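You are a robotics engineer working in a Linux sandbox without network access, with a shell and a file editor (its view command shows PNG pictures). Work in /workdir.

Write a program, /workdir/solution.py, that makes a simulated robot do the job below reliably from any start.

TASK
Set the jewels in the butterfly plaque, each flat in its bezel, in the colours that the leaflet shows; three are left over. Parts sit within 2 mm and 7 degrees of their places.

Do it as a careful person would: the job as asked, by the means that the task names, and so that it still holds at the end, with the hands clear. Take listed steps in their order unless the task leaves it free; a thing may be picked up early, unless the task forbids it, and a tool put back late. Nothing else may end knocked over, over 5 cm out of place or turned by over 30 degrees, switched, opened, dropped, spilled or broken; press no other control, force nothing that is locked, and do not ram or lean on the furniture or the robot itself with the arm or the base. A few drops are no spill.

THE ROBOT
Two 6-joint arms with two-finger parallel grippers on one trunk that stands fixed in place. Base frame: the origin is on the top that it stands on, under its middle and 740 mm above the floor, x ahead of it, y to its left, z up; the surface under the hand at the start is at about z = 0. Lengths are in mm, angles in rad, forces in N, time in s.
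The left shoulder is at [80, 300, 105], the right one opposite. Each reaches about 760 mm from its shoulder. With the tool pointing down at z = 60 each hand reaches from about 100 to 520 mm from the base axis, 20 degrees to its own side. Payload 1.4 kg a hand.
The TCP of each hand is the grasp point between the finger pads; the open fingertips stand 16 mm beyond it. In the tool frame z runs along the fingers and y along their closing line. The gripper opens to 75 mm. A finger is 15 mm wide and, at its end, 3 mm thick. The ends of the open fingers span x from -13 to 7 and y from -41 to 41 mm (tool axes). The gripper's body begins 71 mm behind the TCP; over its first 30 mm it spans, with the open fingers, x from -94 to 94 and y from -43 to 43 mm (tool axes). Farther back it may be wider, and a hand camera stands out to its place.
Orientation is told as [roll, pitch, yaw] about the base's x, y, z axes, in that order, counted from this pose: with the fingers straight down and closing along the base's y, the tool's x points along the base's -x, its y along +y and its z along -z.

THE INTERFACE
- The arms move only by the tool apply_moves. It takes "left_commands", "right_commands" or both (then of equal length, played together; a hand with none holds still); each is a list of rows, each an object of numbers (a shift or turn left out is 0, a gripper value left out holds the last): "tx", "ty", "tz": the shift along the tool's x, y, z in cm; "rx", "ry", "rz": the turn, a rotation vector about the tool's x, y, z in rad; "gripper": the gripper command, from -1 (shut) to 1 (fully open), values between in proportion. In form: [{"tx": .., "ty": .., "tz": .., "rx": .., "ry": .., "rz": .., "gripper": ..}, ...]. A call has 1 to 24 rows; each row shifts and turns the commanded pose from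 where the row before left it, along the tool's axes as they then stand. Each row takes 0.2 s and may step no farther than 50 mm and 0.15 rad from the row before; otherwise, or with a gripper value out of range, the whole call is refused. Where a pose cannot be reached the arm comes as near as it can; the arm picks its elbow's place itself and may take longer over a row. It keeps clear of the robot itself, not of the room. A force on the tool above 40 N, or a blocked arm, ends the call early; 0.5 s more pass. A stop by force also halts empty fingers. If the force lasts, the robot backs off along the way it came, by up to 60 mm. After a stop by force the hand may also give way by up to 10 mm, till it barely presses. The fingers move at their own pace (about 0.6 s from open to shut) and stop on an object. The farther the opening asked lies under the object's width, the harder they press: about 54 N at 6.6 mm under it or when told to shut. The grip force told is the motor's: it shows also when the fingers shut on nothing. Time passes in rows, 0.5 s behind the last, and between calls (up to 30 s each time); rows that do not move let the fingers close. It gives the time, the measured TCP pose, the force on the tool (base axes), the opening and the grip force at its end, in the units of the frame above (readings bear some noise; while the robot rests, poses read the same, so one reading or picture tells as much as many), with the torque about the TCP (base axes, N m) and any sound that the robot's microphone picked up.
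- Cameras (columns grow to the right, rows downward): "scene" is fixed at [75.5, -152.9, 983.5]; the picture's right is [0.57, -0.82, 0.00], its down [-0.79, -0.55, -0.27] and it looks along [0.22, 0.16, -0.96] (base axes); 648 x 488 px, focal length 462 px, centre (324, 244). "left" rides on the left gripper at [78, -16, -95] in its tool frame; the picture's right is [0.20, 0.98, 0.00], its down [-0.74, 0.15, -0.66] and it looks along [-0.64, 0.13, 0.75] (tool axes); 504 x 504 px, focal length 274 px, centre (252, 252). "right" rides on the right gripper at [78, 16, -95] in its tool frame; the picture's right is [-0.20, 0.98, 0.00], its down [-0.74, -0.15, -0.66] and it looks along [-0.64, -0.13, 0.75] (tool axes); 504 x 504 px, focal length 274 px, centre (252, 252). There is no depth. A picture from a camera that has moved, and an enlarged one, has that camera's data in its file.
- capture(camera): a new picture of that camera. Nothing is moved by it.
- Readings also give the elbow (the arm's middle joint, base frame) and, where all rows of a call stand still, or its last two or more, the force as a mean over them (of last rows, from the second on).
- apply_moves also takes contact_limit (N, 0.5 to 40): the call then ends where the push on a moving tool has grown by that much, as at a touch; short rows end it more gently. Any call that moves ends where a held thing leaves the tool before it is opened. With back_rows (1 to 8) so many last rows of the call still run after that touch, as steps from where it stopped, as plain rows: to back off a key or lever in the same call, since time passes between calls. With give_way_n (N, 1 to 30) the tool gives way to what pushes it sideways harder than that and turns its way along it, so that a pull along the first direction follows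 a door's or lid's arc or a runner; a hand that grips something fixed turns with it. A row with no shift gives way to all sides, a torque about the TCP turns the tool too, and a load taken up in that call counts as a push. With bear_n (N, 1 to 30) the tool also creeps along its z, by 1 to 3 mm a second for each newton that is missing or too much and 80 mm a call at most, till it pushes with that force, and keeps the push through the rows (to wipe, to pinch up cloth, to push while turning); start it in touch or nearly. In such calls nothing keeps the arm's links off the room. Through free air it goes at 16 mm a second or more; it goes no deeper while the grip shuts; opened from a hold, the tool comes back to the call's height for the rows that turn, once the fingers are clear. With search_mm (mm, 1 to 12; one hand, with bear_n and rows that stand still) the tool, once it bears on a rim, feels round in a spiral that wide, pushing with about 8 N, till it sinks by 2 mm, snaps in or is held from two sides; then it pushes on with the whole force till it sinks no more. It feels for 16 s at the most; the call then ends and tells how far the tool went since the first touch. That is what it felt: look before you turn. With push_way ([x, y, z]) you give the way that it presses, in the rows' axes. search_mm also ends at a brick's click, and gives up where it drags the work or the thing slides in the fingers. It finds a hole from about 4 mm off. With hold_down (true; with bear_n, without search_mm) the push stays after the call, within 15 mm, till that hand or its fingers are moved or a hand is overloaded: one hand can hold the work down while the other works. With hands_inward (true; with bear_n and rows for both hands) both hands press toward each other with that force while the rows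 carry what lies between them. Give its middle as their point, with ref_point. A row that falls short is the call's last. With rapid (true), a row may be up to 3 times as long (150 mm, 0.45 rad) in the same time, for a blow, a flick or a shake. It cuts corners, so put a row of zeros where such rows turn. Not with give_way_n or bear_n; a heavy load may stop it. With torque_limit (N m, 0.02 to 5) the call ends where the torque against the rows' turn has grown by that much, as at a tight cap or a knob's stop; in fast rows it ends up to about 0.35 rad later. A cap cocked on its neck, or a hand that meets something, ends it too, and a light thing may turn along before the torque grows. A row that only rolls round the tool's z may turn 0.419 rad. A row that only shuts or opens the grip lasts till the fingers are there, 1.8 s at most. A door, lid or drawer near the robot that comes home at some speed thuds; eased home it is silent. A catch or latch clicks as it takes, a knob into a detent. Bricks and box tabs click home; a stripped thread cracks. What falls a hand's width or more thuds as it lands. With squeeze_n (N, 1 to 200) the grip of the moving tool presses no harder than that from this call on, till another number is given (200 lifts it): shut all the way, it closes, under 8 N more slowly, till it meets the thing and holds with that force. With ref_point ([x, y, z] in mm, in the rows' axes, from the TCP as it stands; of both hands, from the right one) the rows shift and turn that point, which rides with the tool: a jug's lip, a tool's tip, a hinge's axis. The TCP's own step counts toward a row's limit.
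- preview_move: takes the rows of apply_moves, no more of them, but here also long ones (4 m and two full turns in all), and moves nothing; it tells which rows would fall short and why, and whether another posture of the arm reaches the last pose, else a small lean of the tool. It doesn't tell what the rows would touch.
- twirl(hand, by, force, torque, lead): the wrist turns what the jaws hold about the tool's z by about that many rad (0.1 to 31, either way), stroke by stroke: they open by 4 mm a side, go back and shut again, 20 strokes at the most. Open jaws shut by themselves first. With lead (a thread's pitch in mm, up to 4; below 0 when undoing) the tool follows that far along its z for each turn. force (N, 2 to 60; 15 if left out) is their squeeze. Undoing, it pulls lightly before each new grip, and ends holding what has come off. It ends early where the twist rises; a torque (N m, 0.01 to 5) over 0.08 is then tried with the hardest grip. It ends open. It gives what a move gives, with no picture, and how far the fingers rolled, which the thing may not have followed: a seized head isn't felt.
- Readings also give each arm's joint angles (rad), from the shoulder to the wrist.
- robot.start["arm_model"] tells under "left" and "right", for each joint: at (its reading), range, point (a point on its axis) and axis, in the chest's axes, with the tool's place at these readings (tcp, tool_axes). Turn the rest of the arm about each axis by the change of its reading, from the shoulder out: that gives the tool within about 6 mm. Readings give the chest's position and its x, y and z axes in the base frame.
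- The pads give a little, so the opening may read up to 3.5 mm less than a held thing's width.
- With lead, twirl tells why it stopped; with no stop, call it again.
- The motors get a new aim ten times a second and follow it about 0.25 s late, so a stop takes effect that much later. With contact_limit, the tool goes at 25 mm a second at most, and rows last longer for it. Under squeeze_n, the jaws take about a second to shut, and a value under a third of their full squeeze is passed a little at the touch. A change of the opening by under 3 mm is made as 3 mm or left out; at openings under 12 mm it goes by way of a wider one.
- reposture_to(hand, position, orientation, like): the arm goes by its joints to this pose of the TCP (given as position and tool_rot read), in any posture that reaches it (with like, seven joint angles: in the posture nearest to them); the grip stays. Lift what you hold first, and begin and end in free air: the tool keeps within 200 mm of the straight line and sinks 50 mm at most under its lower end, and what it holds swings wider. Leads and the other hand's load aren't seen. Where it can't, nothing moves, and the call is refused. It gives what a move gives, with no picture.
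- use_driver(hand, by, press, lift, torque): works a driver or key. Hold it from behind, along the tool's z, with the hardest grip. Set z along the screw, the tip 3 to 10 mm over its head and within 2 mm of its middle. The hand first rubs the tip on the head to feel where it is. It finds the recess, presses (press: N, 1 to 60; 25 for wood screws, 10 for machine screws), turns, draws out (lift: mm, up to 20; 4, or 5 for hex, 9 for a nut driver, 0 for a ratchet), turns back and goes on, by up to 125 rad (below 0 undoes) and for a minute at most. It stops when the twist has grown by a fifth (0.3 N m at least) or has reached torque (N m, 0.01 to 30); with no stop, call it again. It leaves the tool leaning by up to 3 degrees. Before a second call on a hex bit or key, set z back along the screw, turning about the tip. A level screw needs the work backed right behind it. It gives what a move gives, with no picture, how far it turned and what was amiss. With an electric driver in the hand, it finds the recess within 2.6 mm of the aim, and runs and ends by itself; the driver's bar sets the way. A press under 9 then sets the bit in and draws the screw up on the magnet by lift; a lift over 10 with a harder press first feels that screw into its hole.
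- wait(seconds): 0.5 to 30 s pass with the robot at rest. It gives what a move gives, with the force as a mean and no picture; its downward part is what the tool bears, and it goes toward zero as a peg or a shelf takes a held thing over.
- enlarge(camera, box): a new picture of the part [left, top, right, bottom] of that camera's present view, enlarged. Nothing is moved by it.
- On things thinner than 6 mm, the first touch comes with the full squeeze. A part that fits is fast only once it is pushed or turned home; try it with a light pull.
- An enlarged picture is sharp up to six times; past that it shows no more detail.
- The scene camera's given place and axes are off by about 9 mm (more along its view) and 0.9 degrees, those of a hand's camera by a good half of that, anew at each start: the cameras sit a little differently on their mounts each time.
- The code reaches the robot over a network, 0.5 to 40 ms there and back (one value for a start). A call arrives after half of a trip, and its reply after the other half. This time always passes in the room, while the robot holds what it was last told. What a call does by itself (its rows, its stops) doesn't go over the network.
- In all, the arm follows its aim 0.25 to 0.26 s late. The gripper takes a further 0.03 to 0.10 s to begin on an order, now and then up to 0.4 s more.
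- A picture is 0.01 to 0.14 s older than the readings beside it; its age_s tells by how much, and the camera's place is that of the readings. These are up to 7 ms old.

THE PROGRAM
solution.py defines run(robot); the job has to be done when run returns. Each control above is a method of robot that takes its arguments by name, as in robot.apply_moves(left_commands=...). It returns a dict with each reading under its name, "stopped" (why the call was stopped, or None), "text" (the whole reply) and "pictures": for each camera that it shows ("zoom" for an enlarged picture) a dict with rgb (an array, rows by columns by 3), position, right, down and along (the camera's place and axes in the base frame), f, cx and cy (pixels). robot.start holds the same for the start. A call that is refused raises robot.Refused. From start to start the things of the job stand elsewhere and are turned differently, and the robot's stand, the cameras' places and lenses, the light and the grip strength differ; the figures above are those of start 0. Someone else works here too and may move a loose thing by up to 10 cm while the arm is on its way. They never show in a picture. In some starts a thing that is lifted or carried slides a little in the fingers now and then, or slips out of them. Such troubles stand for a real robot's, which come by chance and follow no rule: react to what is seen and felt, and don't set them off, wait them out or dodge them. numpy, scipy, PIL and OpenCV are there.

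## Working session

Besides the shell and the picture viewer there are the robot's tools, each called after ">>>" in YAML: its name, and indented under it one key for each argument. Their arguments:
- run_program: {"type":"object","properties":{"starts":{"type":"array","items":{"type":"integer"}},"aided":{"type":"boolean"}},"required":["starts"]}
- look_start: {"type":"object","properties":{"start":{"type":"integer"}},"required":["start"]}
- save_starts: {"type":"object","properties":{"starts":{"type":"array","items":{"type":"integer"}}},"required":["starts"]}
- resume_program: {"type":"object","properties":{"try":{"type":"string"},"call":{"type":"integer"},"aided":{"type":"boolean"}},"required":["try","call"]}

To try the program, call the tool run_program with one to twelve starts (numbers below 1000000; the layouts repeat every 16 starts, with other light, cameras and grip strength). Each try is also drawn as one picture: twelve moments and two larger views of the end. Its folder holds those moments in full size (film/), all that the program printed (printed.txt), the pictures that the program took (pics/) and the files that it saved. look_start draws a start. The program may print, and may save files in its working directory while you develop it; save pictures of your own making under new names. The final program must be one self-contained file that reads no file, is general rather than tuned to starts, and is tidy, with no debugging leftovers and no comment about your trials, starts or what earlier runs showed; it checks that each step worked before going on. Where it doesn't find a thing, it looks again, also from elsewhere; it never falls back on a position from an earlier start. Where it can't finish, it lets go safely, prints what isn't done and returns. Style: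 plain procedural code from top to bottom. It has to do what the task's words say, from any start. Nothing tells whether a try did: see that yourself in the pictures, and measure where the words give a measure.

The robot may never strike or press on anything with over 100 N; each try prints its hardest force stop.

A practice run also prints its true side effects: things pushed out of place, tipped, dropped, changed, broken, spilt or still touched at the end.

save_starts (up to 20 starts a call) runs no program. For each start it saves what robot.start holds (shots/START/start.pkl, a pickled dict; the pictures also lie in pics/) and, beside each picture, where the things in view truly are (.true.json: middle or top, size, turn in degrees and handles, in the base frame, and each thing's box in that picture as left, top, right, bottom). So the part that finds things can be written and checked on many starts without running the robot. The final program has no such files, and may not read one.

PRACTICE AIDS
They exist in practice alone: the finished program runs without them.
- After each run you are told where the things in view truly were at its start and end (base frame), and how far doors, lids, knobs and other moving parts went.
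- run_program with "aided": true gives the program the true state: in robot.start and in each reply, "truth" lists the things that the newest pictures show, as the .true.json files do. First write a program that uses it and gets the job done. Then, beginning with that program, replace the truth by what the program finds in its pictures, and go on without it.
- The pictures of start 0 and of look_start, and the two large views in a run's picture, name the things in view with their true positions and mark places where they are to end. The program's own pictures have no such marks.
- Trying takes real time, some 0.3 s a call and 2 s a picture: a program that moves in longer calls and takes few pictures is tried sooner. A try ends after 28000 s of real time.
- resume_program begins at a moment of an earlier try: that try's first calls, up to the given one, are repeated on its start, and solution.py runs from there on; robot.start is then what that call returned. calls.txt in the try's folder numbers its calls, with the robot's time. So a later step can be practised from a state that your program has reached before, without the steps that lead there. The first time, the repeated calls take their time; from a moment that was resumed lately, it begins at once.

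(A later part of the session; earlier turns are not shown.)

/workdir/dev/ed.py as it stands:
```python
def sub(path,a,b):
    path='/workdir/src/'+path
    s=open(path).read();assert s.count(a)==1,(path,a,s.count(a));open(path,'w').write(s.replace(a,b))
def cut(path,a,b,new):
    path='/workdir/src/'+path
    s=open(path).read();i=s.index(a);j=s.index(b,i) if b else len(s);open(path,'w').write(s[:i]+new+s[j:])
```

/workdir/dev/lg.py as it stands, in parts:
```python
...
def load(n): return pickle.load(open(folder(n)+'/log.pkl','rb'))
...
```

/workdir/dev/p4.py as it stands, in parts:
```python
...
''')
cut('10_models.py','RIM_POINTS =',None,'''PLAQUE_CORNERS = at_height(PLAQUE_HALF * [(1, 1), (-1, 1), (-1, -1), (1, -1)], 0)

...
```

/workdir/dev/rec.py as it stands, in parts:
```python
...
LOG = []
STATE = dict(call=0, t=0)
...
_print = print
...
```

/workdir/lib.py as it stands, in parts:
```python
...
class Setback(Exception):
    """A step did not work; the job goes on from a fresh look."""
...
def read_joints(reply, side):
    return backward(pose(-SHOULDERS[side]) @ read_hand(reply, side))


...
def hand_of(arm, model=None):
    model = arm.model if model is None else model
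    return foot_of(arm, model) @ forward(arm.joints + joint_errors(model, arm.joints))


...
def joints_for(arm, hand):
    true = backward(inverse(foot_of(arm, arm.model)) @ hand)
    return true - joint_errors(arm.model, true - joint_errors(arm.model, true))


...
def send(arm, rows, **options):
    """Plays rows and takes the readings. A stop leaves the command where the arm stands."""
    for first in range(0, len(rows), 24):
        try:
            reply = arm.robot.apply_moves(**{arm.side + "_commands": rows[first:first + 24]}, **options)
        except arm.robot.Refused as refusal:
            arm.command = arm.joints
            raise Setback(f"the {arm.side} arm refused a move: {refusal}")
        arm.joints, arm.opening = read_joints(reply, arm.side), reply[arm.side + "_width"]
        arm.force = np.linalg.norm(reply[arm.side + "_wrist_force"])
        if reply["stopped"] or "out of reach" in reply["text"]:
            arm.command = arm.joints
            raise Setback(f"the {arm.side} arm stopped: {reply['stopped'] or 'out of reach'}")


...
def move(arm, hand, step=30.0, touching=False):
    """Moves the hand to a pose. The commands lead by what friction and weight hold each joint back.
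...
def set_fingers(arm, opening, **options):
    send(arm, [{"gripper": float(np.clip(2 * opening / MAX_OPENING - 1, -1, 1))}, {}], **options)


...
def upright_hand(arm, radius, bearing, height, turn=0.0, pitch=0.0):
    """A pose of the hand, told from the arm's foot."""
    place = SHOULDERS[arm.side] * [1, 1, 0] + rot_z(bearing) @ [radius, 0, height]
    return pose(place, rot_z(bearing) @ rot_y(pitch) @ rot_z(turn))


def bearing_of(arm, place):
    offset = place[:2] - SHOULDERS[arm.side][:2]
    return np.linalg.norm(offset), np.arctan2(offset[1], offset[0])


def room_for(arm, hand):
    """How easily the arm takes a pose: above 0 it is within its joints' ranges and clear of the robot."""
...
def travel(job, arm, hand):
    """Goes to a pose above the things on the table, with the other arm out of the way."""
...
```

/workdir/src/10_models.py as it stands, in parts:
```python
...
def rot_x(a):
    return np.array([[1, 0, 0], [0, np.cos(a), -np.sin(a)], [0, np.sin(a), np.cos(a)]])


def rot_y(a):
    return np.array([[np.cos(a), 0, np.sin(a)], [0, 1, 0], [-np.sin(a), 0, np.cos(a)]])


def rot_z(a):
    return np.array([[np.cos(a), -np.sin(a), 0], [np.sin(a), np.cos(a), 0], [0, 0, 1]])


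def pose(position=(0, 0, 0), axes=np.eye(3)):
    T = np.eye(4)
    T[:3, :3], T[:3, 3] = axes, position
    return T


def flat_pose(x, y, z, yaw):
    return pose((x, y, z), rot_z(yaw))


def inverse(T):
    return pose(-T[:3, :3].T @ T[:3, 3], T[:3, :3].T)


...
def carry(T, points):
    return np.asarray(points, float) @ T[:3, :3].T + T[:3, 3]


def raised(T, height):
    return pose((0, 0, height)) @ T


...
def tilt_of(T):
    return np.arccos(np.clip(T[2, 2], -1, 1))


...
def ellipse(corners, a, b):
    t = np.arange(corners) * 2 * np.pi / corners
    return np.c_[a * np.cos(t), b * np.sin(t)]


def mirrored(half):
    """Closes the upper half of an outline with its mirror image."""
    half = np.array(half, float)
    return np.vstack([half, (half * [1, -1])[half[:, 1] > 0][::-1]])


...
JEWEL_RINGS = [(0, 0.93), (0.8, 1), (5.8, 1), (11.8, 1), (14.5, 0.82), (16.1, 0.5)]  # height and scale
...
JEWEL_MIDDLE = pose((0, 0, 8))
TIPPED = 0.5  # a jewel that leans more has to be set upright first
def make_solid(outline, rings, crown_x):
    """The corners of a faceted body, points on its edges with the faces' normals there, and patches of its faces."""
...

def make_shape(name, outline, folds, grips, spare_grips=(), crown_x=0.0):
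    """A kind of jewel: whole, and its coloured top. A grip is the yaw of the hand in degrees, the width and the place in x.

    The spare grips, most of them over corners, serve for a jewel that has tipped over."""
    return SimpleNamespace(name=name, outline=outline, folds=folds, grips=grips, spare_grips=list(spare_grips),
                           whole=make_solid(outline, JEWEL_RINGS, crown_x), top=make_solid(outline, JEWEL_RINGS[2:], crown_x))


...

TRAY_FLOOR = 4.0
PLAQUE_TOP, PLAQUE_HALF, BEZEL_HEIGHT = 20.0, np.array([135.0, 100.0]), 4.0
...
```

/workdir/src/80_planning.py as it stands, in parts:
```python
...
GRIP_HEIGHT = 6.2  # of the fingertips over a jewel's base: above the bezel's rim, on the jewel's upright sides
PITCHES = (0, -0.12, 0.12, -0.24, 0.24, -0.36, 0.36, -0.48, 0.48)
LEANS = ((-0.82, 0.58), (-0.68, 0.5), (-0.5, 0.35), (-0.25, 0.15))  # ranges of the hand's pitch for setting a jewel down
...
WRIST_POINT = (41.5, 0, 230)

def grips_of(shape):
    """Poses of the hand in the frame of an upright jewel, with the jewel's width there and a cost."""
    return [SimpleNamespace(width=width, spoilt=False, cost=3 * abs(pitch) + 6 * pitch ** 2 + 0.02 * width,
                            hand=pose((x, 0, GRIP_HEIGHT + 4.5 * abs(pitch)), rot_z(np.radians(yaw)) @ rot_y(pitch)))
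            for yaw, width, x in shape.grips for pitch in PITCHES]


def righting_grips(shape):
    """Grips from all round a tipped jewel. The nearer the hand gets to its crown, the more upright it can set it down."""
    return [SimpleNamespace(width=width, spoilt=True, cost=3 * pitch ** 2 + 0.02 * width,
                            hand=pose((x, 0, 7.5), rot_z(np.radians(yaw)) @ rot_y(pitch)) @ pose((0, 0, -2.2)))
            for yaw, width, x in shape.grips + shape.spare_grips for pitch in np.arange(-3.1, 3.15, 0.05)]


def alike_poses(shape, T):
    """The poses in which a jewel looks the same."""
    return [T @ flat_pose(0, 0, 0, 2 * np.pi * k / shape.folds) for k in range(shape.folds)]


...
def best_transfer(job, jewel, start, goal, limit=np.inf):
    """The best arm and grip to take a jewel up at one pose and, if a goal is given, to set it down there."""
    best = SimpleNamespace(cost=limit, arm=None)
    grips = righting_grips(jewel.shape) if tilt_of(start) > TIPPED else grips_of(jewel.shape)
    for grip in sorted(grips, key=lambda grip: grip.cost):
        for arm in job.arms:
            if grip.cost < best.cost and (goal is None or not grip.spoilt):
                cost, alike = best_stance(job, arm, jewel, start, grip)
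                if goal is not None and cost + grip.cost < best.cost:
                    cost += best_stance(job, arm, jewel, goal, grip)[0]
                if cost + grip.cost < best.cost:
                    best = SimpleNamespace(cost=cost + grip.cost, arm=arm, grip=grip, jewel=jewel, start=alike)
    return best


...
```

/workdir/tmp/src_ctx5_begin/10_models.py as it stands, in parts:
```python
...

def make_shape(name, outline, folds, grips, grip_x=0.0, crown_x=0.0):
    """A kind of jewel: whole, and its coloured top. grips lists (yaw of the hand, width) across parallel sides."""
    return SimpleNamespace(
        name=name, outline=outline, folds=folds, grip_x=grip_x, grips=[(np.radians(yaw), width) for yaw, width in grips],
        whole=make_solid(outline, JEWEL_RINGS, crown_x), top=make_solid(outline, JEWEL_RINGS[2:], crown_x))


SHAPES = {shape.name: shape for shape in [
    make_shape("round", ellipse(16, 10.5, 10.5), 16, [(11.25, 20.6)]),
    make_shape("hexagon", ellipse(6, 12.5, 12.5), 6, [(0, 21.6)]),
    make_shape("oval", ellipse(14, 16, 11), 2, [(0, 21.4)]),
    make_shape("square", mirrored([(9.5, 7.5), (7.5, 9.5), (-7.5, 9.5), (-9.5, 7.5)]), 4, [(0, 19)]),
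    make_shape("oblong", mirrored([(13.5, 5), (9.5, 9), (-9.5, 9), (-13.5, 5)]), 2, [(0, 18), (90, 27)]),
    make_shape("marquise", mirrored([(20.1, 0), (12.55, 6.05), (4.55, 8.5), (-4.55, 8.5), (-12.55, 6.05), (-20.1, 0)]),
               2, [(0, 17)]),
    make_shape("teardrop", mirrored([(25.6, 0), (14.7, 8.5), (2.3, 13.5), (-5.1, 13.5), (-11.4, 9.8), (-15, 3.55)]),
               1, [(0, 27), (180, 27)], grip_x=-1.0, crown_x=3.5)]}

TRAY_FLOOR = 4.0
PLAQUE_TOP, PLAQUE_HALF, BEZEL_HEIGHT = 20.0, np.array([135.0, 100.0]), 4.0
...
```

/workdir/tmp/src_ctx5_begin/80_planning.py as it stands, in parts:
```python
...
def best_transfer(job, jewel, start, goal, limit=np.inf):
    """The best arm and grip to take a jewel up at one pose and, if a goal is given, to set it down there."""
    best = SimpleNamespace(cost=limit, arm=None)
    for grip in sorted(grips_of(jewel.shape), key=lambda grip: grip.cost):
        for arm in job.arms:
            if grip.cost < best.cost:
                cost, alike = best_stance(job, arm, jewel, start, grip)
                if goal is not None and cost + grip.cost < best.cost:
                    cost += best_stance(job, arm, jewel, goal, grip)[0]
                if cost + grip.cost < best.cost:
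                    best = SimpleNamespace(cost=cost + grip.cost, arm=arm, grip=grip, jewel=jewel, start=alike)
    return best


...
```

```bash
cd /workdir/dev && cat > e.py <<'EOF'
from ed import *
cut('10_models.py','def make_shape','TRAY_FLOOR =','''def make_shape(name, outline, folds, grips, grip_x=0.0, crown_x=0.0):
    """A kind of jewel: whole, and its coloured top. grips lists (yaw of the hand, width) across parallel sides."""
    return SimpleNamespace(
        name=name, outline=outline, folds=folds, grip_x=grip_x, grips=[(np.radians(yaw), width) for yaw, width in grips],
        whole=make_solid(outline, JEWEL_RINGS, crown_x), top=make_solid(outline, JEWEL_RINGS[2:], crown_x))


SHAPES = {shape.name: shape for shape in [
    make_shape("round", ellipse(16, 10.5, 10.5), 16, [(11.25, 20.6)]),
    make_shape("hexagon", ellipse(6, 12.5, 12.5), 6, [(0, 21.6)]),
    make_shape("oval", ellipse(14, 16, 11), 2, [(0, 21.4)]),
    make_shape("square", mirrored([(9.5, 7.5), (7.5, 9.5), (-7.5, 9.5), (-9.5, 7.5)]), 4, [(0, 19)]),
    make_shape("oblong", mirrored([(13.5, 5), (9.5, 9), (-9.5, 9), (-13.5, 5)]), 2, [(0, 18), (90, 27)]),
    make_shape("marquise", mirrored([(20.1, 0), (12.55, 6.05), (4.55, 8.5), (-4.55, 8.5), (-12.55, 6.05), (-20.1, 0)]),
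               2, [(0, 17)]),
    make_shape("teardrop", mirrored([(25.6, 0), (14.7, 8.5), (2.3, 13.5), (-5.1, 13.5), (-11.4, 9.8), (-15, 3.55)]),
               1, [(0, 27), (180, 27)], grip_x=-1.0, crown_x=3.5)]}

''')
cut('80_planning.py','def grips_of','def alike_poses','''def setting_grips(shape):
    """Grips for an upright jewel: the pose of the hand in the jewel's frame, the jewel's width there and a cost."""
    return [SimpleNamespace(width=width, spoilt=False, cost=3 * abs(pitch) + 6 * pitch ** 2 + 0.02 * width,
                            hand=pose((shape.grip_x, 0, GRIP_HEIGHT + 4.5 * abs(pitch)), rot_z(yaw) @ rot_y(pitch)))
            for yaw, width in shape.grips for pitch in PITCHES]


def rescuing_grips(shape, T):
    """Grips from all sides, for a jewel that lies tipped or in a tight place and has to be set down elsewhere first.

    The farther the hand leans toward the crown, the more upright it can set the jewel down."""
    heading = T[:, 2] if abs(T[2, 2]) < 0.95 else T[:, 0]
    middles = [flat_pose(*(T @ JEWEL_MIDDLE)[:3, 3], np.arctan2(heading[1], heading[0]) + k * np.pi / 12) for k in range(24)]
    spans = np.array([carry(inverse(middle) @ T, shape.whole.corners)[:, 1] for middle in middles])
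    widths = np.ptp(spans, axis=1)
    skews = abs(np.roll(widths, 1) - np.roll(widths, -1)) / widths
    for middle, span, width, skew in zip(middles, spans, widths, skews):
        for lean in {0, *np.ravel(LEANS)}:
            hand = inverse(T) @ middle @ pose((0, span.min() + width / 2, 0), rot_y(lean)) @ pose((0, 0, -2.5))
            yield SimpleNamespace(width=width, spoilt=True, hand=hand, cost=4 + 3 * tilt_of(hand) ** 2 + 8 * skew - 0.02 * width)


''')
sub('80_planning.py','''    grips = righting_grips(jewel.shape) if tilt_of(start) > TIPPED else grips_of(jewel.shape)
''','''    grips = setting_grips(jewel.shape) if tilt_of(start) < TIPPED else []
    if goal is None:
        grips += rescuing_grips(jewel.shape, start)
''')
sub('80_planning.py','if grip.cost < best.cost and (goal is None or not grip.spoilt):','if grip.cost < best.cost:')
EOF
python3 e.py && cd .. && ./build.sh && cd dev && python3 t13.py 0 160
```

```text
13 teardrop (358,47) d35 90 [r w39 -0.82 r0.00>0.58 10] 0 direct 1s
14 round (112,183) d108 180 [r w21 -0.82 r-0.00>0.58 100] 90 [r w23 -0.82 r-0.00>0.58 31] 0 direct 1s
13 round (387,242) d-64 90 [l w23 0.58 r-0.00>-0.82 46] 0 direct 0s
0 oblong (322,147) d-78 90 [l w27 -0.82 r0.00>0.58 10] 0 direct 0s
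11 square (337,421) d192 90 [l w22 -0.82 r-0.00>0.58 31] 0 direct 1s
7 square (201,-137) d14 122 [r w21 -0.82 r-0.00>0.58 95] 90 [r w22 -0.82 r0.00>0.58 31] 0 direct 1s
9 round (211,183) d106 124 [r w21 -0.68 r0.00>0.58 52] 0 direct 0s
0 oblong (172,-138) d195 180 [l w18 -0.82 r0.00>0.58 100] 90 [l w21 -0.68 r-0.00>0.58 34] 0 direct 1s
12 square (291,197) d165 180 [l w24 -0.82 r0.00>0.58 100] 90 [r w24 -0.82 r0.00>0.58 10] 0 direct 1s
4 oval (340,270) d172 90 [l w32 0.15 r-0.00>-0.82 34] 0 direct 0s
8 teardrop (327,296) d-26 90 [l w35 0.50 r-0.00>-0.82 47] 0 direct 0s
6 round (366,138) d-70 124 [l w23 -0.82 r-0.00>0.58 46] 0 direct 0s
14 round (231,-35) d-56 90 [r w21 -0.82 r-0.00>0.58 10] 0 direct 0s
1 oval (346,-62) d-65 180 [r w32 -0.82 r-0.00>0.58 100] 90 [r w34 -0.82 r0.00>0.58 18] 0 direct 1s
[1.   1.41 0.69] [1.   2.   3.17]
```

```bash
cd /workdir/dev && cat > e.py <<'EOF'
from ed import *
sub('80_planning.py','''            yield SimpleNamespace(width=width, spoilt=True, hand=hand, cost=4 + 3 * tilt_of(hand) ** 2 + 8 * skew - 0.02 * width)
''','''            cost = 4 + 3 * tilt_of(hand) ** 2 + 6 * abs(hand[2, 1]) + 8 * skew - 0.02 * max(width, 26)
            yield SimpleNamespace(width=width, spoilt=True, hand=hand, cost=cost)
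''')
EOF
python3 e.py && cat > x6.py <<'EOF'


STATE["cap"] = 2600
_set = set_in_bezel; _done = set(); _rng = []
def set_in_bezel(job, arm, index, seat):
    if not _rng: _rng.append(np.random.default_rng(int(abs(job.plaque[0, 3]) * 1000)))
    rng = _rng[0]
    if index in _done: return _set(job, arm, index, seat)
    _done.add(index); jewel = arm.held
    for _ in range(300):
        p = jewel.pose[:3, 3] + (seat[:3, 3] - jewel.pose[:3, 3]) * rng.uniform(0.1, 1.0)
        r, b = bearing_of(arm, p)
        hand = upright_hand(arm, r, b, rng.uniform(58, 70), rng.uniform(-1, 1), rng.uniform(-0.6, 0.4)) @ pose(axes=rot_x(rng.choice([-1, 1]) * rng.uniform(0.3, 0.7)))
        if room_for(arm, hand) > 0.03 and carry(hand, [(x, y, 70) for x in (-94, 94) for y in (-62, 62)])[:, 2].min() > 50 and carry(hand, WRIST_POINT)[0] < job.plaque[0, 3] + 170: break
    else:
        return _set(job, arm, index, seat)
    travel(job, arm, hand); set_fingers(arm, 75); move(arm, raised(hand_of(arm), 15)); set_fingers(arm, 0)
    LOG.append(dict(kind="drop", call=STATE["call"], index=index, p=p))
    raise Setback(f"DROP {index}")
_lines = []
def print(*a):
    s = " ".join(str(x) for x in a).replace("Setback: ", "").replace("the jewel ", "")
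    _lines.append(f"{STATE['call']}:{s[:34] if 'Traceback' not in s and 'Error' not in s and not s.startswith('calls') else s}")
_run2 = run
def run(robot):
    _run2(robot); _print(" | ".join(_lines))
EOF
cd .. && ./build.sh dev/x6.py && cd dev && python3 t13.py 1 60 | tail -8
```

```text
8 square (373,93) d17 180 [r w19 -0.68 r0.00>0.58 108] 90 [r w19 0.50 r-0.00>-0.82 14] 0 direct 1s
1 round (294,-4) d-59 90 [l w23 -0.82 r0.00>0.58 31] 0 direct 1s
14 marquise (247,-181) d-12 90 [r w40 0.50 r-0.00>-0.82 14] 0 direct 0s
11 teardrop (262,74) d-69 180 [r w27 -0.82 r-0.00>0.58 100] 90 [l w39 -0.82 r-0.00>0.58 10] 0 direct 1s
10 round (300,-49) d-46 180 [r w21 -0.82 r-0.00>0.58 100] 90 [l w21 -0.82 r0.00>0.58 10] 0 direct 1s
10 square (265,257) d154 90 [l w19 -0.82 r0.00>0.58 10] 0 direct 0s
2 oblong (202,-123) d66 180 [r w18 -0.82 r0.00>0.58 100] 90 [l w18 -0.82 r-0.00>0.58 10] 0 direct 0s
[1.   1.4  0.63] [1.   2.   1.93]
```

>>> run_program:
  starts: [0,3,6,12]
  aided: true

```text
start 0: the program ran to its end; ended at 2251 s after 1573 calls; force stops 0; side effects: none; picture: runs/023_start0/film.png
truly, at the start (base frame, mm): butterfly plaque middle [329.0, 122.0, 12.0], turned -17.0 degrees; yellow round jewel middle [328.0, 346.0, 12.0], turned -22.0 degrees; red oblong jewel middle [195.0, -167.0, 12.0], turned 6.0 degrees; blue marquise jewel middle [267.0, -229.0, 12.0], turned 17.0 degrees; purple teardrop jewel middle [203.0, -235.0, 12.0], turned -10.0 degrees; pink round jewel middle [263.0, 360.0, 12.0], turned -38.0 degrees; teal hexagon jewel middle [261.0, -161.0, 12.0], turned 26.0 degrees; green oval jewel middle [342.0, 413.0, 12.0], turned 0.0 degrees; orange square jewel middle [278.0, 427.0, 12.0], turned -12.0 degrees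; purple teardrop jewel middle [394.0, -148.0, 12.0], turned 28.0 degrees; teal hexagon jewel middle [399.0, -216.0, 12.0], turned 39.0 degrees; green oval jewel middle [392.0, 332.0, 12.0], turned -33.0 degrees; orange square jewel middle [327.0, -155.0, 12.0], turned 9.0 degrees; green teardrop jewel middle [335.0, -222.0, 12.0], turned 12.0 degrees; blue round jewel middle [407.0, 398.0, 12.0], turned -14.0 degrees; jewel tray middle [303.0, 386.0, 5.0], turned -102.0 degrees
truly, at the end (base frame, mm): butterfly plaque middle [329.0, 122.0, 12.0], turned -17.0 degrees; yellow round jewel middle [342.0, 166.0, 28.0], turned -129.0 degrees; red oblong jewel middle [331.0, 130.0, 28.0], turned -107.0 degrees; blue marquise jewel middle [317.0, 81.0, 28.0], turned 73.0 degrees; purple teardrop jewel middle [384.0, 136.0, 28.0], turned -164.0 degrees; pink round jewel middle [260.0, 211.0, 28.0], turned 6.0 degrees; teal hexagon jewel middle [431.0, 113.0, 28.0], turned 58.0 degrees; green oval jewel middle [278.0, 103.0, 28.0], turned 23.0 degrees; orange square jewel middle [389.0, 39.0, 28.0], turned -147.0 degrees; purple teardrop jewel middle [291.0, 164.0, 28.0], turned -49.0 degrees; pink round jewel middle [436.0, 158.0, 28.0], turned 141.0 degrees; teal hexagon jewel middle [239.0, 169.0, 28.0], turned 88.0 degrees; green oval jewel middle [362.0, 78.0, 28.0], turned -57.0 degrees; orange square jewel middle [233.0, 85.0, 28.0], turned 24.0 degrees; green teardrop jewel middle [343.0, -225.0, 12.0], turned 11.0 degrees; jewel tray middle [303.0, 387.0, 5.0], turned -102.0 degrees
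82:DROP 0 | 96:is not between the fingers | 167:DROP 1 | 237:is not where it was | 316:lies turned | 332:the right arm stopped: out of reac | 337:the right arm stopped: out of reac | 342:the right arm stopped: out of reac | 359:lies turned | 406:DROP 2 | 458:DROP 3 | 477:the left arm stopped: out of reach | 525:lies turned | 549:lies turned | 566:DROP 4 | 615:DROP 5 | 670:lies turned | 697:lies turned | 714:DROP 6 | 789:DROP 7 | 797:lies turned | 802:lies turned | 826:lies turned | 897:DROP 8 | 928:lies turned | 941:the left arm stopped: stopped in r | 1009:DROP 9 | 1019:lies turned | 1024:lies turned | 1029:lies turned | 1034:lies turned | 1040:lies turned | 1046:lies turned | 1117:is not where it was | 1128:lies turned | 1137:is not between the open fingers | 1144:lies turned | 1169:is not where it was | 1205:lies turned | 1225:DROP 10 | 1260:lies turned | 1310:DROP 11 | 1360:DROP 12 | 1389:lies turned | 1413:lies turned | 1536:is not where it was | 1573:calls 1573 robot time 2251.2 real 2511 cpu 428

start 3: the program ran to its end; ended at 1840 s after 1392 calls; force stops 0; side effects: none; picture: runs/023_start3/film.png
truly, at the start (base frame, mm): butterfly plaque middle [240.0, 63.0, 12.0], turned -84.0 degrees; yellow round jewel middle [318.0, 273.0, 12.0], turned -9.0 degrees; red oblong jewel middle [192.0, -168.0, 12.0], turned -2.0 degrees; blue marquise jewel middle [254.0, -239.0, 12.0], turned 9.0 degrees; purple teardrop jewel middle [190.0, -236.0, 12.0], turned -19.0 degrees; pink round jewel middle [252.0, 273.0, 12.0], turned -25.0 degrees; teal hexagon jewel middle [258.0, -171.0, 12.0], turned 17.0 degrees; green oval jewel middle [317.0, 341.0, 12.0], turned 13.0 degrees; orange square jewel middle [251.0, 341.0, 12.0], turned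 1.0 degrees; purple teardrop jewel middle [391.0, -177.0, 12.0], turned 19.0 degrees; pink round jewel middle [185.0, 340.0, 12.0], turned 4.0 degrees; teal hexagon jewel middle [386.0, -245.0, 12.0], turned 31.0 degrees; green oval jewel middle [384.0, 274.0, 12.0], turned -20.0 degrees; orange square jewel middle [324.0, -174.0, 12.0], turned 1.0 degrees; blue round jewel middle [383.0, 342.0, 12.0], turned -1.0 degrees; green teardrop jewel middle [322.0, -242.0, 12.0], turned 4.0 degrees
truly, at the end (base frame, mm): butterfly plaque middle [240.0, 63.0, 12.0], turned -84.0 degrees; yellow round jewel middle [286.0, 67.0, 28.0], turned -39.0 degrees; red oblong jewel middle [248.0, 63.0, 28.0], turned -174.0 degrees; blue marquise jewel middle [198.0, 59.0, 28.0], turned -174.0 degrees; purple teardrop jewel middle [274.0, 17.0, 28.0], turned 128.0 degrees; pink round jewel middle [314.0, -23.0, 28.0], turned -85.0 degrees; teal hexagon jewel middle [250.0, 165.0, 28.0], turned 21.0 degrees; green oval jewel middle [204.0, 103.0, 28.0], turned -44.0 degrees; orange square jewel middle [170.0, 138.0, 28.0], turned -134.0 degrees; purple teardrop jewel middle [264.0, 114.0, 28.0], turned -116.0 degrees; pink round jewel middle [296.0, 161.0, 28.0], turned -152.0 degrees; teal hexagon jewel middle [270.0, -35.0, 28.0], turned -9.0 degrees; green oval jewel middle [212.0, 16.0, 28.0], turned -124.0 degrees; orange square jewel middle [186.0, -24.0, 28.0], turned -34.0 degrees; green teardrop jewel middle [324.0, -248.0, 12.0], turned 6.0 degrees; jewel tray middle [290.0, -214.0, 5.0], turned -90.0 degrees
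90:DROP 0 | 142:DROP 1 | 165:the left arm stopped: out of reach | 170:the left arm stopped: out of reach | 187:lies turned | 238:DROP 2 | 296:DROP 3 | 354:DROP 4 | 382:lies turned | 405:lies turned | 465:DROP 5 | 515:DROP 6 | 616:DROP 7 | 674:DROP 8 | 695:something is in the right hand's w | 701:something is in the right hand's w | 717:lies turned | 722:lies turned | 727:lies turned | 738:the right arm stopped: stopped in  | 747:lies turned | 752:lies turned | 757:lies turned | 768:the right arm stopped: stopped in  | 795:lies turned | 845:DROP 9 | 878:lies turned | 929:DROP 10 | 961:lies turned | 988:lies turned | 1036:DROP 11 | 1091:DROP 12 | 1105:is not between the open fingers | 1127:the left arm stopped: stopped in r | 1157:lies turned | 1302:is not where it was | 1353:is not where it was | 1392:calls 1392 robot time 1840.4 real 2072 cpu 320

start 6: the program ran to its end; ended at 2259 s after 1638 calls; force stops 0; side effects: none; picture: runs/023_start6/film.png
truly, at the start (base frame, mm): butterfly plaque middle [335.0, 202.0, 12.0], turned -89.0 degrees; yellow round jewel middle [339.0, 445.0, 12.0], turned -9.0 degrees; red oblong jewel middle [180.0, -14.0, 12.0], turned -20.0 degrees; blue marquise jewel middle [219.0, -101.0, 12.0], turned -9.0 degrees; purple teardrop jewel middle [158.0, -79.0, 12.0], turned -36.0 degrees; pink round jewel middle [273.0, 444.0, 12.0], turned -25.0 degrees; teal hexagon jewel middle [242.0, -37.0, 12.0], turned 0.0 degrees; green oval jewel middle [338.0, 513.0, 12.0], turned 12.0 degrees; orange square jewel middle [272.0, 512.0, 12.0], turned 1.0 degrees; purple teardrop jewel middle [368.0, -83.0, 12.0], turned 2.0 degrees; pink round jewel middle [206.0, 512.0, 12.0], turned 4.0 degrees; teal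 hexagon jewel middle [342.0, -147.0, 12.0], turned 13.0 degrees; green oval jewel middle [405.0, 445.0, 12.0], turned -20.0 degrees; orange square jewel middle [304.0, -60.0, 12.0], turned -17.0 degrees; pink oval jewel middle [207.0, 444.0, 12.0], turned -10.0 degrees; jewel tray middle [306.0, 479.0, 5.0], turned -90.0 degrees
truly, at the end (base frame, mm): butterfly plaque middle [334.0, 203.0, 12.0], turned -89.0 degrees; yellow round jewel middle [380.0, 204.0, 28.0], turned -89.0 degrees; red oblong jewel middle [342.0, 204.0, 28.0], turned 0.0 degrees; blue marquise jewel middle [293.0, 203.0, 28.0], turned 2.0 degrees; purple teardrop jewel middle [364.0, 156.0, 28.0], turned 123.0 degrees; pink round jewel middle [399.0, 296.0, 28.0], turned 113.0 degrees; teal hexagon jewel middle [356.0, 104.0, 28.0], turned -14.0 degrees; green oval jewel middle [301.0, 247.0, 28.0], turned -49.0 degrees; orange square jewel middle [273.0, 122.0, 28.0], turned -130.0 degrees; purple teardrop jewel middle [363.0, 253.0, 28.0], turned -121.0 degrees; pink round jewel middle [401.0, 112.0, 28.0], turned -157.0 degrees; teal hexagon jewel middle [353.0, 303.0, 28.0], turned 74.0 degrees; green oval jewel middle [303.0, 159.0, 28.0], turned 51.0 degrees; orange square jewel middle [271.0, 284.0, 28.0], turned 40.0 degrees; pink oval jewel middle [207.0, 444.0, 12.0], turned -10.0 degrees; jewel tray middle [306.0, 479.0, 5.0], turned -90.0 degrees
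84:DROP 0 | 114:lies turned | 131:the left arm stopped: out of reach | 133:the left arm stopped: out of reach | 137:the left arm stopped: out of reach | 149:lies turned | 194:DROP 1 | 212:the left arm stopped: out of reach | 225:lies turned | 230:lies turned | 235:lies turned | 252:the left arm stopped: out of reach | 264:lies turned | 314:DROP 2 | 365:DROP 3 | 424:lies turned | 449:lies turned | 467:DROP 4 | 522:DROP 5 | 602:lies turned | 628:lies turned | 646:DROP 6 | 707:DROP 7 | 794:DROP 8 | 833:is not between the fingers | 888:is not between the open fingers | 914:is not where it was | 937:is not between the open fingers | 953:is not between the open fingers | 966:is not between the open fingers | 976:is not between the open fingers | 992:is not between the open fingers | 1021:lies turned | 1026:the right arm stopped: out of reac | 1033:lies turned | 1038:the right arm stopped: stopped in  | 1042:the right arm stopped: stopped in  | 1068:lies turned | 1075:the left arm stopped: out of reach | 1097:DROP 9 | 1155:lies turned | 1172:DROP 10 | 1229:DROP 11 | 1285:DROP 12 | 1430:is not where it was | 1457:the left arm stopped: out of reach | 1459:the left arm stopped: out of reach | 1472:lies turned | 1510:the left arm stopped: out of reach | 1521:the left arm stopped: stopped in r | 1529:something is in the left hand's wa | 1540:the left arm stopped: out of reach | 1541:the left arm stopped: out of reach | 1542:the left arm stopped: out of reach | 1543:the left arm stopped: out of reach | 1545:the left arm stopped: out of reach | 1546:the left arm stopped: out of reach | 1554:lies turned | 1584:lies turned | 1638:calls 1638 robot time 2259.0 real 2423 cpu 358

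start 12: the program ran to its end; ended at 2016 s after 1448 calls; force stops 0; side effects: none; picture: runs/023_start12/film.png
truly, at the start (base frame, mm): butterfly plaque middle [291.0, -73.0, 12.0], turned -11.0 degrees; yellow round jewel middle [372.0, 177.0, 12.0], turned -11.0 degrees; red oblong jewel middle [346.0, -336.0, 12.0], turned 3.0 degrees; blue marquise jewel middle [414.0, -401.0, 12.0], turned 14.0 degrees; purple teardrop jewel middle [350.0, -404.0, 12.0], turned -13.0 degrees; pink round jewel middle [306.0, 179.0, 12.0], turned -27.0 degrees; teal hexagon jewel middle [412.0, -333.0, 12.0], turned 22.0 degrees; green oval jewel middle [374.0, 245.0, 12.0], turned 10.0 degrees; orange square jewel middle [308.0, 247.0, 12.0], turned -1.0 degrees; purple teardrop jewel middle [545.0, -328.0, 12.0], turned 24.0 degrees; pink round jewel middle [242.0, 249.0, 12.0], turned 2.0 degrees; teal hexagon jewel middle [546.0, -396.0, 12.0], turned 36.0 degrees; green oval jewel middle [438.0, 175.0, 12.0], turned -22.0 degrees; orange square jewel middle [478.0, -331.0, 12.0], turned 6.0 degrees; blue round jewel middle [440.0, 243.0, 12.0], turned -3.0 degrees; jewel tray middle [446.0, -366.0, 5.0], turned -88.0 degrees
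truly, at the end (base frame, mm): butterfly plaque middle [293.0, -73.0, 12.0], turned -11.0 degrees; yellow round jewel middle [301.0, -28.0, 28.0], turned 169.0 degrees; red oblong jewel middle [294.0, -66.0, 28.0], turned 79.0 degrees; blue marquise jewel middle [285.0, -114.0, 28.0], turned 79.0 degrees; purple teardrop jewel middle [345.0, -54.0, 28.0], turned -159.0 degrees; pink round jewel middle [396.0, -26.0, 28.0], turned -123.0 degrees; teal hexagon jewel middle [395.0, -72.0, 28.0], turned -56.0 degrees; green oval jewel middle [330.0, -113.0, 28.0], turned -51.0 degrees; orange square jewel middle [201.0, -119.0, 28.0], turned -61.0 degrees; purple teardrop jewel middle [251.0, -36.0, 28.0], turned -42.0 degrees; pink round jewel middle [215.0, 8.0, 28.0], turned -33.0 degrees; teal hexagon jewel middle [198.0, -35.0, 28.0], turned 155.0 degrees; green oval jewel middle [244.0, -96.0, 28.0], turned 29.0 degrees; orange square jewel middle [361.0, -149.0, 28.0], turned 40.0 degrees; jewel tray middle [340.0, 212.0, 5.0], turned -92.0 degrees; blue round jewel middle [440.0, 243.0, 12.0], turned -3.0 degrees
88:DROP 0 | 107:something is in the right hand's w | 122:something is in the right hand's w | 137:something is in the right hand's w | 153:something is in the right hand's w | 202:DROP 1 | 230:lies turned | 255:lies turned | 260:lies turned | 265:lies turned | 271:lies turned | 277:lies turned | 282:lies turned | 287:lies turned | 292:lies turned | 297:lies turned | 302:lies turned | 307:lies turned | 314:the right arm cannot reach the pla | 320:lies turned | 369:DROP 2 | 394:the left arm stopped: out of reach | 396:the left arm stopped: out of reach | 407:the left arm stopped: out of reach | 412:lies turned | 416:the left arm stopped: out of reach | 443:lies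 turned | 490:DROP 3 | 560:lies turned | 579:the right arm stopped: stopped in  | 582:is not between the fingers | 609:lies turned | 628:DROP 4 | 679:DROP 5 | 724:is not between the open fingers | 756:is not where it was | 776:DROP 6 | 807:lies turned | 855:DROP 7 | 923:the right arm stopped: stopped in  | 925:the right arm stopped: stopped in  | 928:is not between the fingers | 948:DROP 8 | 1003:DROP 9 | 1052:the right arm stopped: out of reac | 1077:lies turned | 1094:DROP 10 | 1148:DROP 11 | 1203:DROP 12 | 1234:is not where it was | 1250:the left arm stopped: stopped in r | 1267:something is in the left hand's wa | 1278:something is in the left hand's wa | 1289:something is in the left hand's wa | 1301:something is in the left hand's wa | 1326:lies turned | 1352:lies turned | 1448:calls 1448 robot time 2015.8 real 2114 cpu 338
```

```bash
cd /workdir && cp -r src tmp/src_run023; cd dev && cat > t14.py <<'EOF'
from lg import *
import re
NS=SimpleNamespace
for n in sys.argv[1:]:
    L=load(n)
    for k,e in enumerate(L):
        if e['kind']=='apply_moves' and 'text' in e['r']:
            m=[x for x in L[:k] if x['kind']=='move'][-1];A=NS(**m['args'][0]);G=m['args'][1];side=A.side
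            q=joints_for(A,G);t=e['r']['text'];i=max(t.find('out of reach')-50,0)
            print(n,e['call'],side[0],len(e['kw'][side+'_commands']),'q0',A.joints,'goal',q,'now',read_joints(e['r'],side),'|',(e['r']['stopped'] or t[i:i+150]).replace('\n',' ')[:110])
EOF
python3 t14.py 23/0 23/3 23/6 23/12 | sed 's/  */ /g'
```

```text
23/0 332 r 3 q0 [ 1.64 0.8 -0.48 -0.23 -0.56 1.43] goal [ 1.64 0.83 -0.36 -0.37 -0.57 1.43] now [ 1.64 0.8 -0.45 -0.26 -0.56 1.43] | 431] right_elbow: [45.0, -90.1, 288.0] right hand out of reach, approached as far as the arm can: row 1 (row 1
23/0 337 r 3 q0 [ 1.64 0.81 -0.49 -0.22 -0.58 1.43] goal [ 1.64 0.84 -0.37 -0.37 -0.58 1.43] now [ 1.64 0.81 -0.47 -0.24 -0.58 1.43] | 431] right_elbow: [45.0, -89.1, 286.9] right hand out of reach, approached as far as the arm can: row 1 (row 1
23/0 342 r 3 q0 [ 1.64 0.81 -0.48 -0.22 -0.58 1.44] goal [ 1.64 0.84 -0.36 -0.37 -0.58 1.43] now [ 1.64 0.81 -0.44 -0.27 -0.58 1.43] | 433] right_elbow: [45.0, -88.8, 286.9] right hand out of reach, approached as far as the arm can: row 1 (row 1
23/0 477 l 2 q0 [-0.98 -0.39 0.85 -0.7 0.78 1.33] goal [-1.74 -0.06 0.71 -0.32 0.42 -0.81] now [-1.69 -0.07 0.71 -0.35 0.44 -0.7 ] | 0.703] left_elbow: [60.1, 297.0, 368.0] left hand out of reach, approached as far as the arm can: row 1 (row 1
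23/0 941 l 3 q0 [-1.16 0.35 0.38 -1.62 0.03 0.09] goal [-1.16 0.33 0.35 -1.56 0.03 0.09] now [-1.17 0.34 0.36 -1.58 0.04 0.09] | stopped in row 2 (left hand): the held thing left the tool; the commanded pose is now the measured one
23/3 165 l 3 q0 [-1.53 0.82 -0.53 -0.29 0.53 -1.63] goal [-1.53 0.85 -0.41 -0.43 0.54 -1.64] now [-1.53 0.83 -0.49 -0.33 0.53 -1.63] | -1.635] left_elbow: [69.0, 86.0, 283.9] left hand out of reach, approached as far as the arm can: row 2 (row 2
23/3 170 l 3 q0 [-1.52 0.83 -0.52 -0.3 0.54 -1.65] goal [-1.53 0.85 -0.41 -0.42 0.54 -1.64] now [-1.52 0.83 -0.51 -0.31 0.54 -1.64] | -1.646] left_elbow: [69.9, 85.0, 282.9] left hand out of reach, approached as far as the arm can: row 1 (row 1
23/3 738 r 3 q0 [ 0.01 0.24 0.49 -0.45 0.21 -0.61] goal [ 0.01 0.21 0.46 -0.39 0.21 -0.61] now [ 0.01 0.21 0.45 -0.39 0.21 -0.61] | stopped in row 3 (right hand): the held thing left the tool; the commanded pose is now the measured one
23/3 768 r 3 q0 [-0.01 0.21 0.51 -0.46 0.21 -0.63] goal [-0.01 0.19 0.48 -0.4 0.21 -0.63] now [-0.01 0.18 0.47 -0.4 0.21 -0.63] | stopped in row 3 (right hand): the held thing left the tool; the commanded pose is now the measured one
23/3 1127 l 22 q0 [-1.19 -0.31 0.9 -1.33 0.33 0.36] goal [ 0.51 0.03 0.64 -0.31 -0.52 0.99] now [ 0.45 0.01 0.62 -0.32 -0.48 0.99] | stopped in row 21 (left hand): the held thing left the tool; the commanded pose is now the measured one
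23/6 131 l 3 q0 [-1.69 0.16 0.49 -0.33 0.46 -0.83] goal [-1.69 0.24 0.59 -0.51 0.46 -0.83] now [-1.69 0.17 0.5 -0.33 0.46 -0.83] | 0.834] left_elbow: [53.0, 236.8, 364.9] left hand out of reach, approached as far as the arm can: row 1 (row 1
23/6 133 l 6 q0 [-1.69 0.17 0.5 -0.33 0.46 -0.83] goal [-1.81 -0.14 0.78 -0.53 0.57 -1.27] now [-1.69 0.17 0.5 -0.33 0.46 -0.83] | 0.834] left_elbow: [52.0, 236.9, 365.0] left hand out of reach, approached as far as the arm can: row 1 (row 1
23/6 137 l 3 q0 [-1.51 0.36 0.25 -0.17 0.31 -0.5 ] goal [-1.51 0.43 0.34 -0.32 0.3 -0.5 ] now [-1.51 0.4 0.31 -0.25 0.31 -0.5 ] | 0.503] left_elbow: [67.1, 178.0, 349.0] left hand out of reach, approached as far as the arm can: row 2 (row 2
23/6 212 l 19 q0 [-0.73 -0.26 0.77 -1.17 -0.31 -0.41] goal [-1.74 -0.02 0.69 -0.32 0.43 -0.78] now [-1.68 -0.03 0.67 -0.34 0.39 -0.76] | 0.759] left_elbow: [59.2, 289.1, 368.9] left hand out of reach, approached as far as the arm can: row 18 (row 
23/6 252 l 3 q0 [-1.65 0.27 0.34 -0.61 0.56 -1.46] goal [-1.65 0.32 0.42 -0.75 0.57 -1.47] now [-1.65 0.29 0.38 -0.67 0.56 -1.46] | 1.459] left_elbow: [53.0, 205.2, 357.9] left hand out of reach, approached as far as the arm can: row 2 (row 2
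23/6 1026 r 2 q0 [ 1.66 0.29 0.31 -0.29 -0.57 1.12] goal [ 1.69 0.28 0.32 -0.29 -0.51 1.14] now [ 1.66 0.29 0.31 -0.29 -0.57 1.12] | 24] right_elbow: [51.1, -204.0, 358.2] right hand out of reach, approached as far as the arm can: row 1 (row 1
23/6 1038 r 22 q0 [ 0.07 0.2 0.14 -0.21 0.06 0.08] goal [ 1.12 -0.52 1.02 -1.23 0.29 0.34] now [ 0.99 -0.48 0.88 -1.08 0.31 0.28] | stopped in row 21 (right hand): the arm was blocked (forearm on something outside); the commanded pose is now 
23/6 1042 r 4 q0 [ 0.99 -0.48 0.88 -1.08 0.31 0.28] goal [ 1.12 -0.52 1.02 -1.23 0.29 0.34] now [ 1. -0.48 0.9 -1.13 0.32 0.3 ] | stopped in row 4 (right hand): the arm was blocked (forearm on something outside); the commanded pose is now t
23/6 1075 l 3 q0 [-1.46 -0.22 0.72 -0.26 0.19 -0.57] goal [-1.46 -0.16 0.82 -0.42 0.19 -0.57] now [-1.45 -0.2 0.75 -0.32 0.19 -0.57] | 0.567] left_elbow: [56.0, 332.1, 364.0] left hand out of reach, approached as far as the arm can: row 1 (row 1
23/6 1457 l 17 q0 [-0.37 0.71 -0.4 -0.74 -0.73 -1.04] goal [-1.69 0.32 0.26 -0.27 0.45 -0.86] now [-1.61 0.34 0.17 -0.25 0.37 -0.87] | 0.871] left_elbow: [56.0, 192.1, 354.1] left hand out of reach, approached as far as the arm can: row 16 (row 
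23/6 1459 l 7 q0 [-1.61 0.34 0.17 -0.25 0.37 -0.87] goal [-1.79 0.03 0.59 -0.55 0.57 -1.32] now [-1.66 0.24 0.28 -0.33 0.43 -1. ] | 0.995] left_elbow: [52.1, 217.1, 361.1] left hand out of reach, approached as far as the arm can: row 3 (row 3
23/6 1510 l 3 q0 [-1.45 -0.24 0.74 -0.26 0.2 -0.58] goal [-1.46 -0.16 0.82 -0.42 0.19 -0.57] now [-1.46 -0.22 0.75 -0.29 0.2 -0.58] | 0.581] left_elbow: [56.1, 338.1, 362.1] left hand out of reach, approached as far as the arm can: row 1 (row 1
23/6 1521 l 2 q0 [-0.35 -0.16 0.91 -0.51 -0.22 0.63] goal [-0.35 -0.15 0.9 -0.51 -0.23 0.63] now [-0.35 -0.15 0.9 -0.51 -0.23 0.62] | stopped in row 1 (left hand): the held thing left the tool; the commanded pose is now the measured one
23/6 1540 l 2 q0 [-1.4 -0.64 1.16 -1.39 0.24 0.25] goal [-1.4 -0.61 1.21 -1.45 0.26 0.25] now [-1.4 -0.63 1.17 -1.42 0.24 0.25] | 0.244] left_elbow: [37.1, 432.9, 319.1] left hand out of reach, approached as far as the arm can: row 1 (row 1
23/6 1541 l 4 q0 [-1.4 -0.63 1.17 -1.42 0.24 0.25] goal [-1.39 -0.67 1.07 -1.27 0.24 0.24] now [-1.38 -0.65 1.18 -1.42 0.24 0.25] | 0.244] left_elbow: [34.1, 436.9, 315.0] left hand out of reach, approached as far as the arm can: row 1 (row 1
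23/6 1542 l 3 q0 [-1.38 -0.65 1.18 -1.42 0.24 0.25] goal [-1.38 -0.69 1.08 -1.28 0.24 0.24] now [-1.38 -0.66 1.17 -1.4 0.26 0.24] | 0.244] left_elbow: [33.0, 440.2, 313.0] left hand out of reach, approached as far as the arm can: row 1 (row 1
23/6 1543 l 3 q0 [-1.38 -0.66 1.17 -1.4 0.26 0.24] goal [-1.38 -0.7 1.09 -1.28 0.26 0.24] now [-1.38 -0.66 1.17 -1.4 0.26 0.24] | 0.243] left_elbow: [33.0, 440.2, 313.0] left hand out of reach, approached as far as the arm can: row 1 (row 1
23/6 1545 l 3 q0 [-1.38 -0.66 1.17 -1.39 0.26 0.25] goal [-1.37 -0.69 1.08 -1.27 0.26 0.24] now [-1.38 -0.66 1.17 -1.39 0.27 0.24] | 0.244] left_elbow: [32.0, 440.0, 312.7] left hand out of reach, approached as far as the arm can: row 1 (row 1
23/6 1546 l 3 q0 [-1.38 -0.66 1.17 -1.39 0.27 0.24] goal [-1.37 -0.7 1.09 -1.28 0.26 0.24] now [-1.38 -0.66 1.17 -1.39 0.27 0.24] | 0.244] left_elbow: [32.0, 440.0, 312.7] left hand out of reach, approached as far as the arm can: row 1 (row 1
23/12 394 l 3 q0 [-1.7 0.14 0.47 -0.33 0.45 -0.87] goal [-1.73 0.24 0.57 -0.5 0.48 -0.87] now [-1.7 0.15 0.47 -0.34 0.45 -0.88] | 0.874] left_elbow: [53.1, 241.9, 366.1] left hand out of reach, approached as far as the arm can: row 1 (row 1
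23/12 396 l 7 q0 [-1.7 0.15 0.47 -0.34 0.45 -0.88] goal [-1.85 -0.14 0.76 -0.53 0.58 -1.32] now [-1.7 0.15 0.47 -0.34 0.45 -0.87] | 0.874] left_elbow: [53.1, 241.9, 366.1] left hand out of reach, approached as far as the arm can: row 1 (row 1
23/12 407 l 24 q0 [-0.77 0.27 0.35 -0.24 -0.35 0.64] goal [-1.86 -0.13 0.75 -0.52 0.58 -1.3 ] now [-1.71 -0.08 0.67 -0.43 0.45 -1.05] | 1.049] left_elbow: [60.1, 301.2, 367.9] left hand out of reach, approached as far as the arm can: row 23 (row 
23/12 416 l 24 q0 [-1.7 -0.42 0.86 -0.68 0.8 1.29] goal [-1.78 -0.14 0.76 -0.54 0.59 -1.35] now [-1.76 -0.22 0.81 -0.61 0.66 -0.53] | 0.531] left_elbow: [67.0, 336.9, 363.1] left hand out of reach, approached as far as the arm can: row 19 (row 
23/12 579 r 7 q0 [-0.21 -0.46 1.13 -1.36 0.51 0.53] goal [-0.21 -0.43 1.18 -1.44 0.5 0.53] now [-0.21 -0.43 1.18 -1.46 0.51 0.52] | stopped in row 7 (right hand): the held thing left the tool; the commanded pose is now the measured one
23/12 923 r 6 q0 [ 0.05 -0.01 0.61 -0.72 -0.21 -1.11] goal [ 0.05 0.02 0.65 -0.77 -0.2 -1.11] now [ 0.04 -0. 0.64 -0.75 -0.2 -1.09] | stopped in row 6 (right hand): the held thing left the tool; the commanded pose is now the measured one
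23/12 925 r 5 q0 [ 0.04 -0. 0.64 -0.75 -0.2 -1.09] goal [ 0.04 -0.06 0.47 -0.52 -0.2 -1.09] now [ 0.04 -0.04 0.53 -0.6 -0.2 -1.1 ] | stopped in row 3 (right hand): the held thing left the tool; the commanded pose is now the measured one
23/12 1052 r 3 q0 [ 0.66 -0.75 1.13 -0.93 -0.4 -0.6 ] goal [ 0.66 -0.74 1.21 -1.03 -0.39 -0.6 ] now [ 0.66 -0.75 1.13 -0.93 -0.4 -0.6 ] | 6] right_elbow: [-66.9, -397.9, 298.1] right hand out of reach, approached as far as the arm can: row 1 (row 1
23/12 1250 l 3 q0 [-0.89 0.11 0.65 -1.63 -0.03 -0.08] goal [-0.89 0.08 0.61 -1.57 -0.03 -0.08] now [-0.89 0.08 0.61 -1.57 -0.04 -0.08] | stopped in row 3 (left hand): the held thing left the tool; the commanded pose is now the measured one
```

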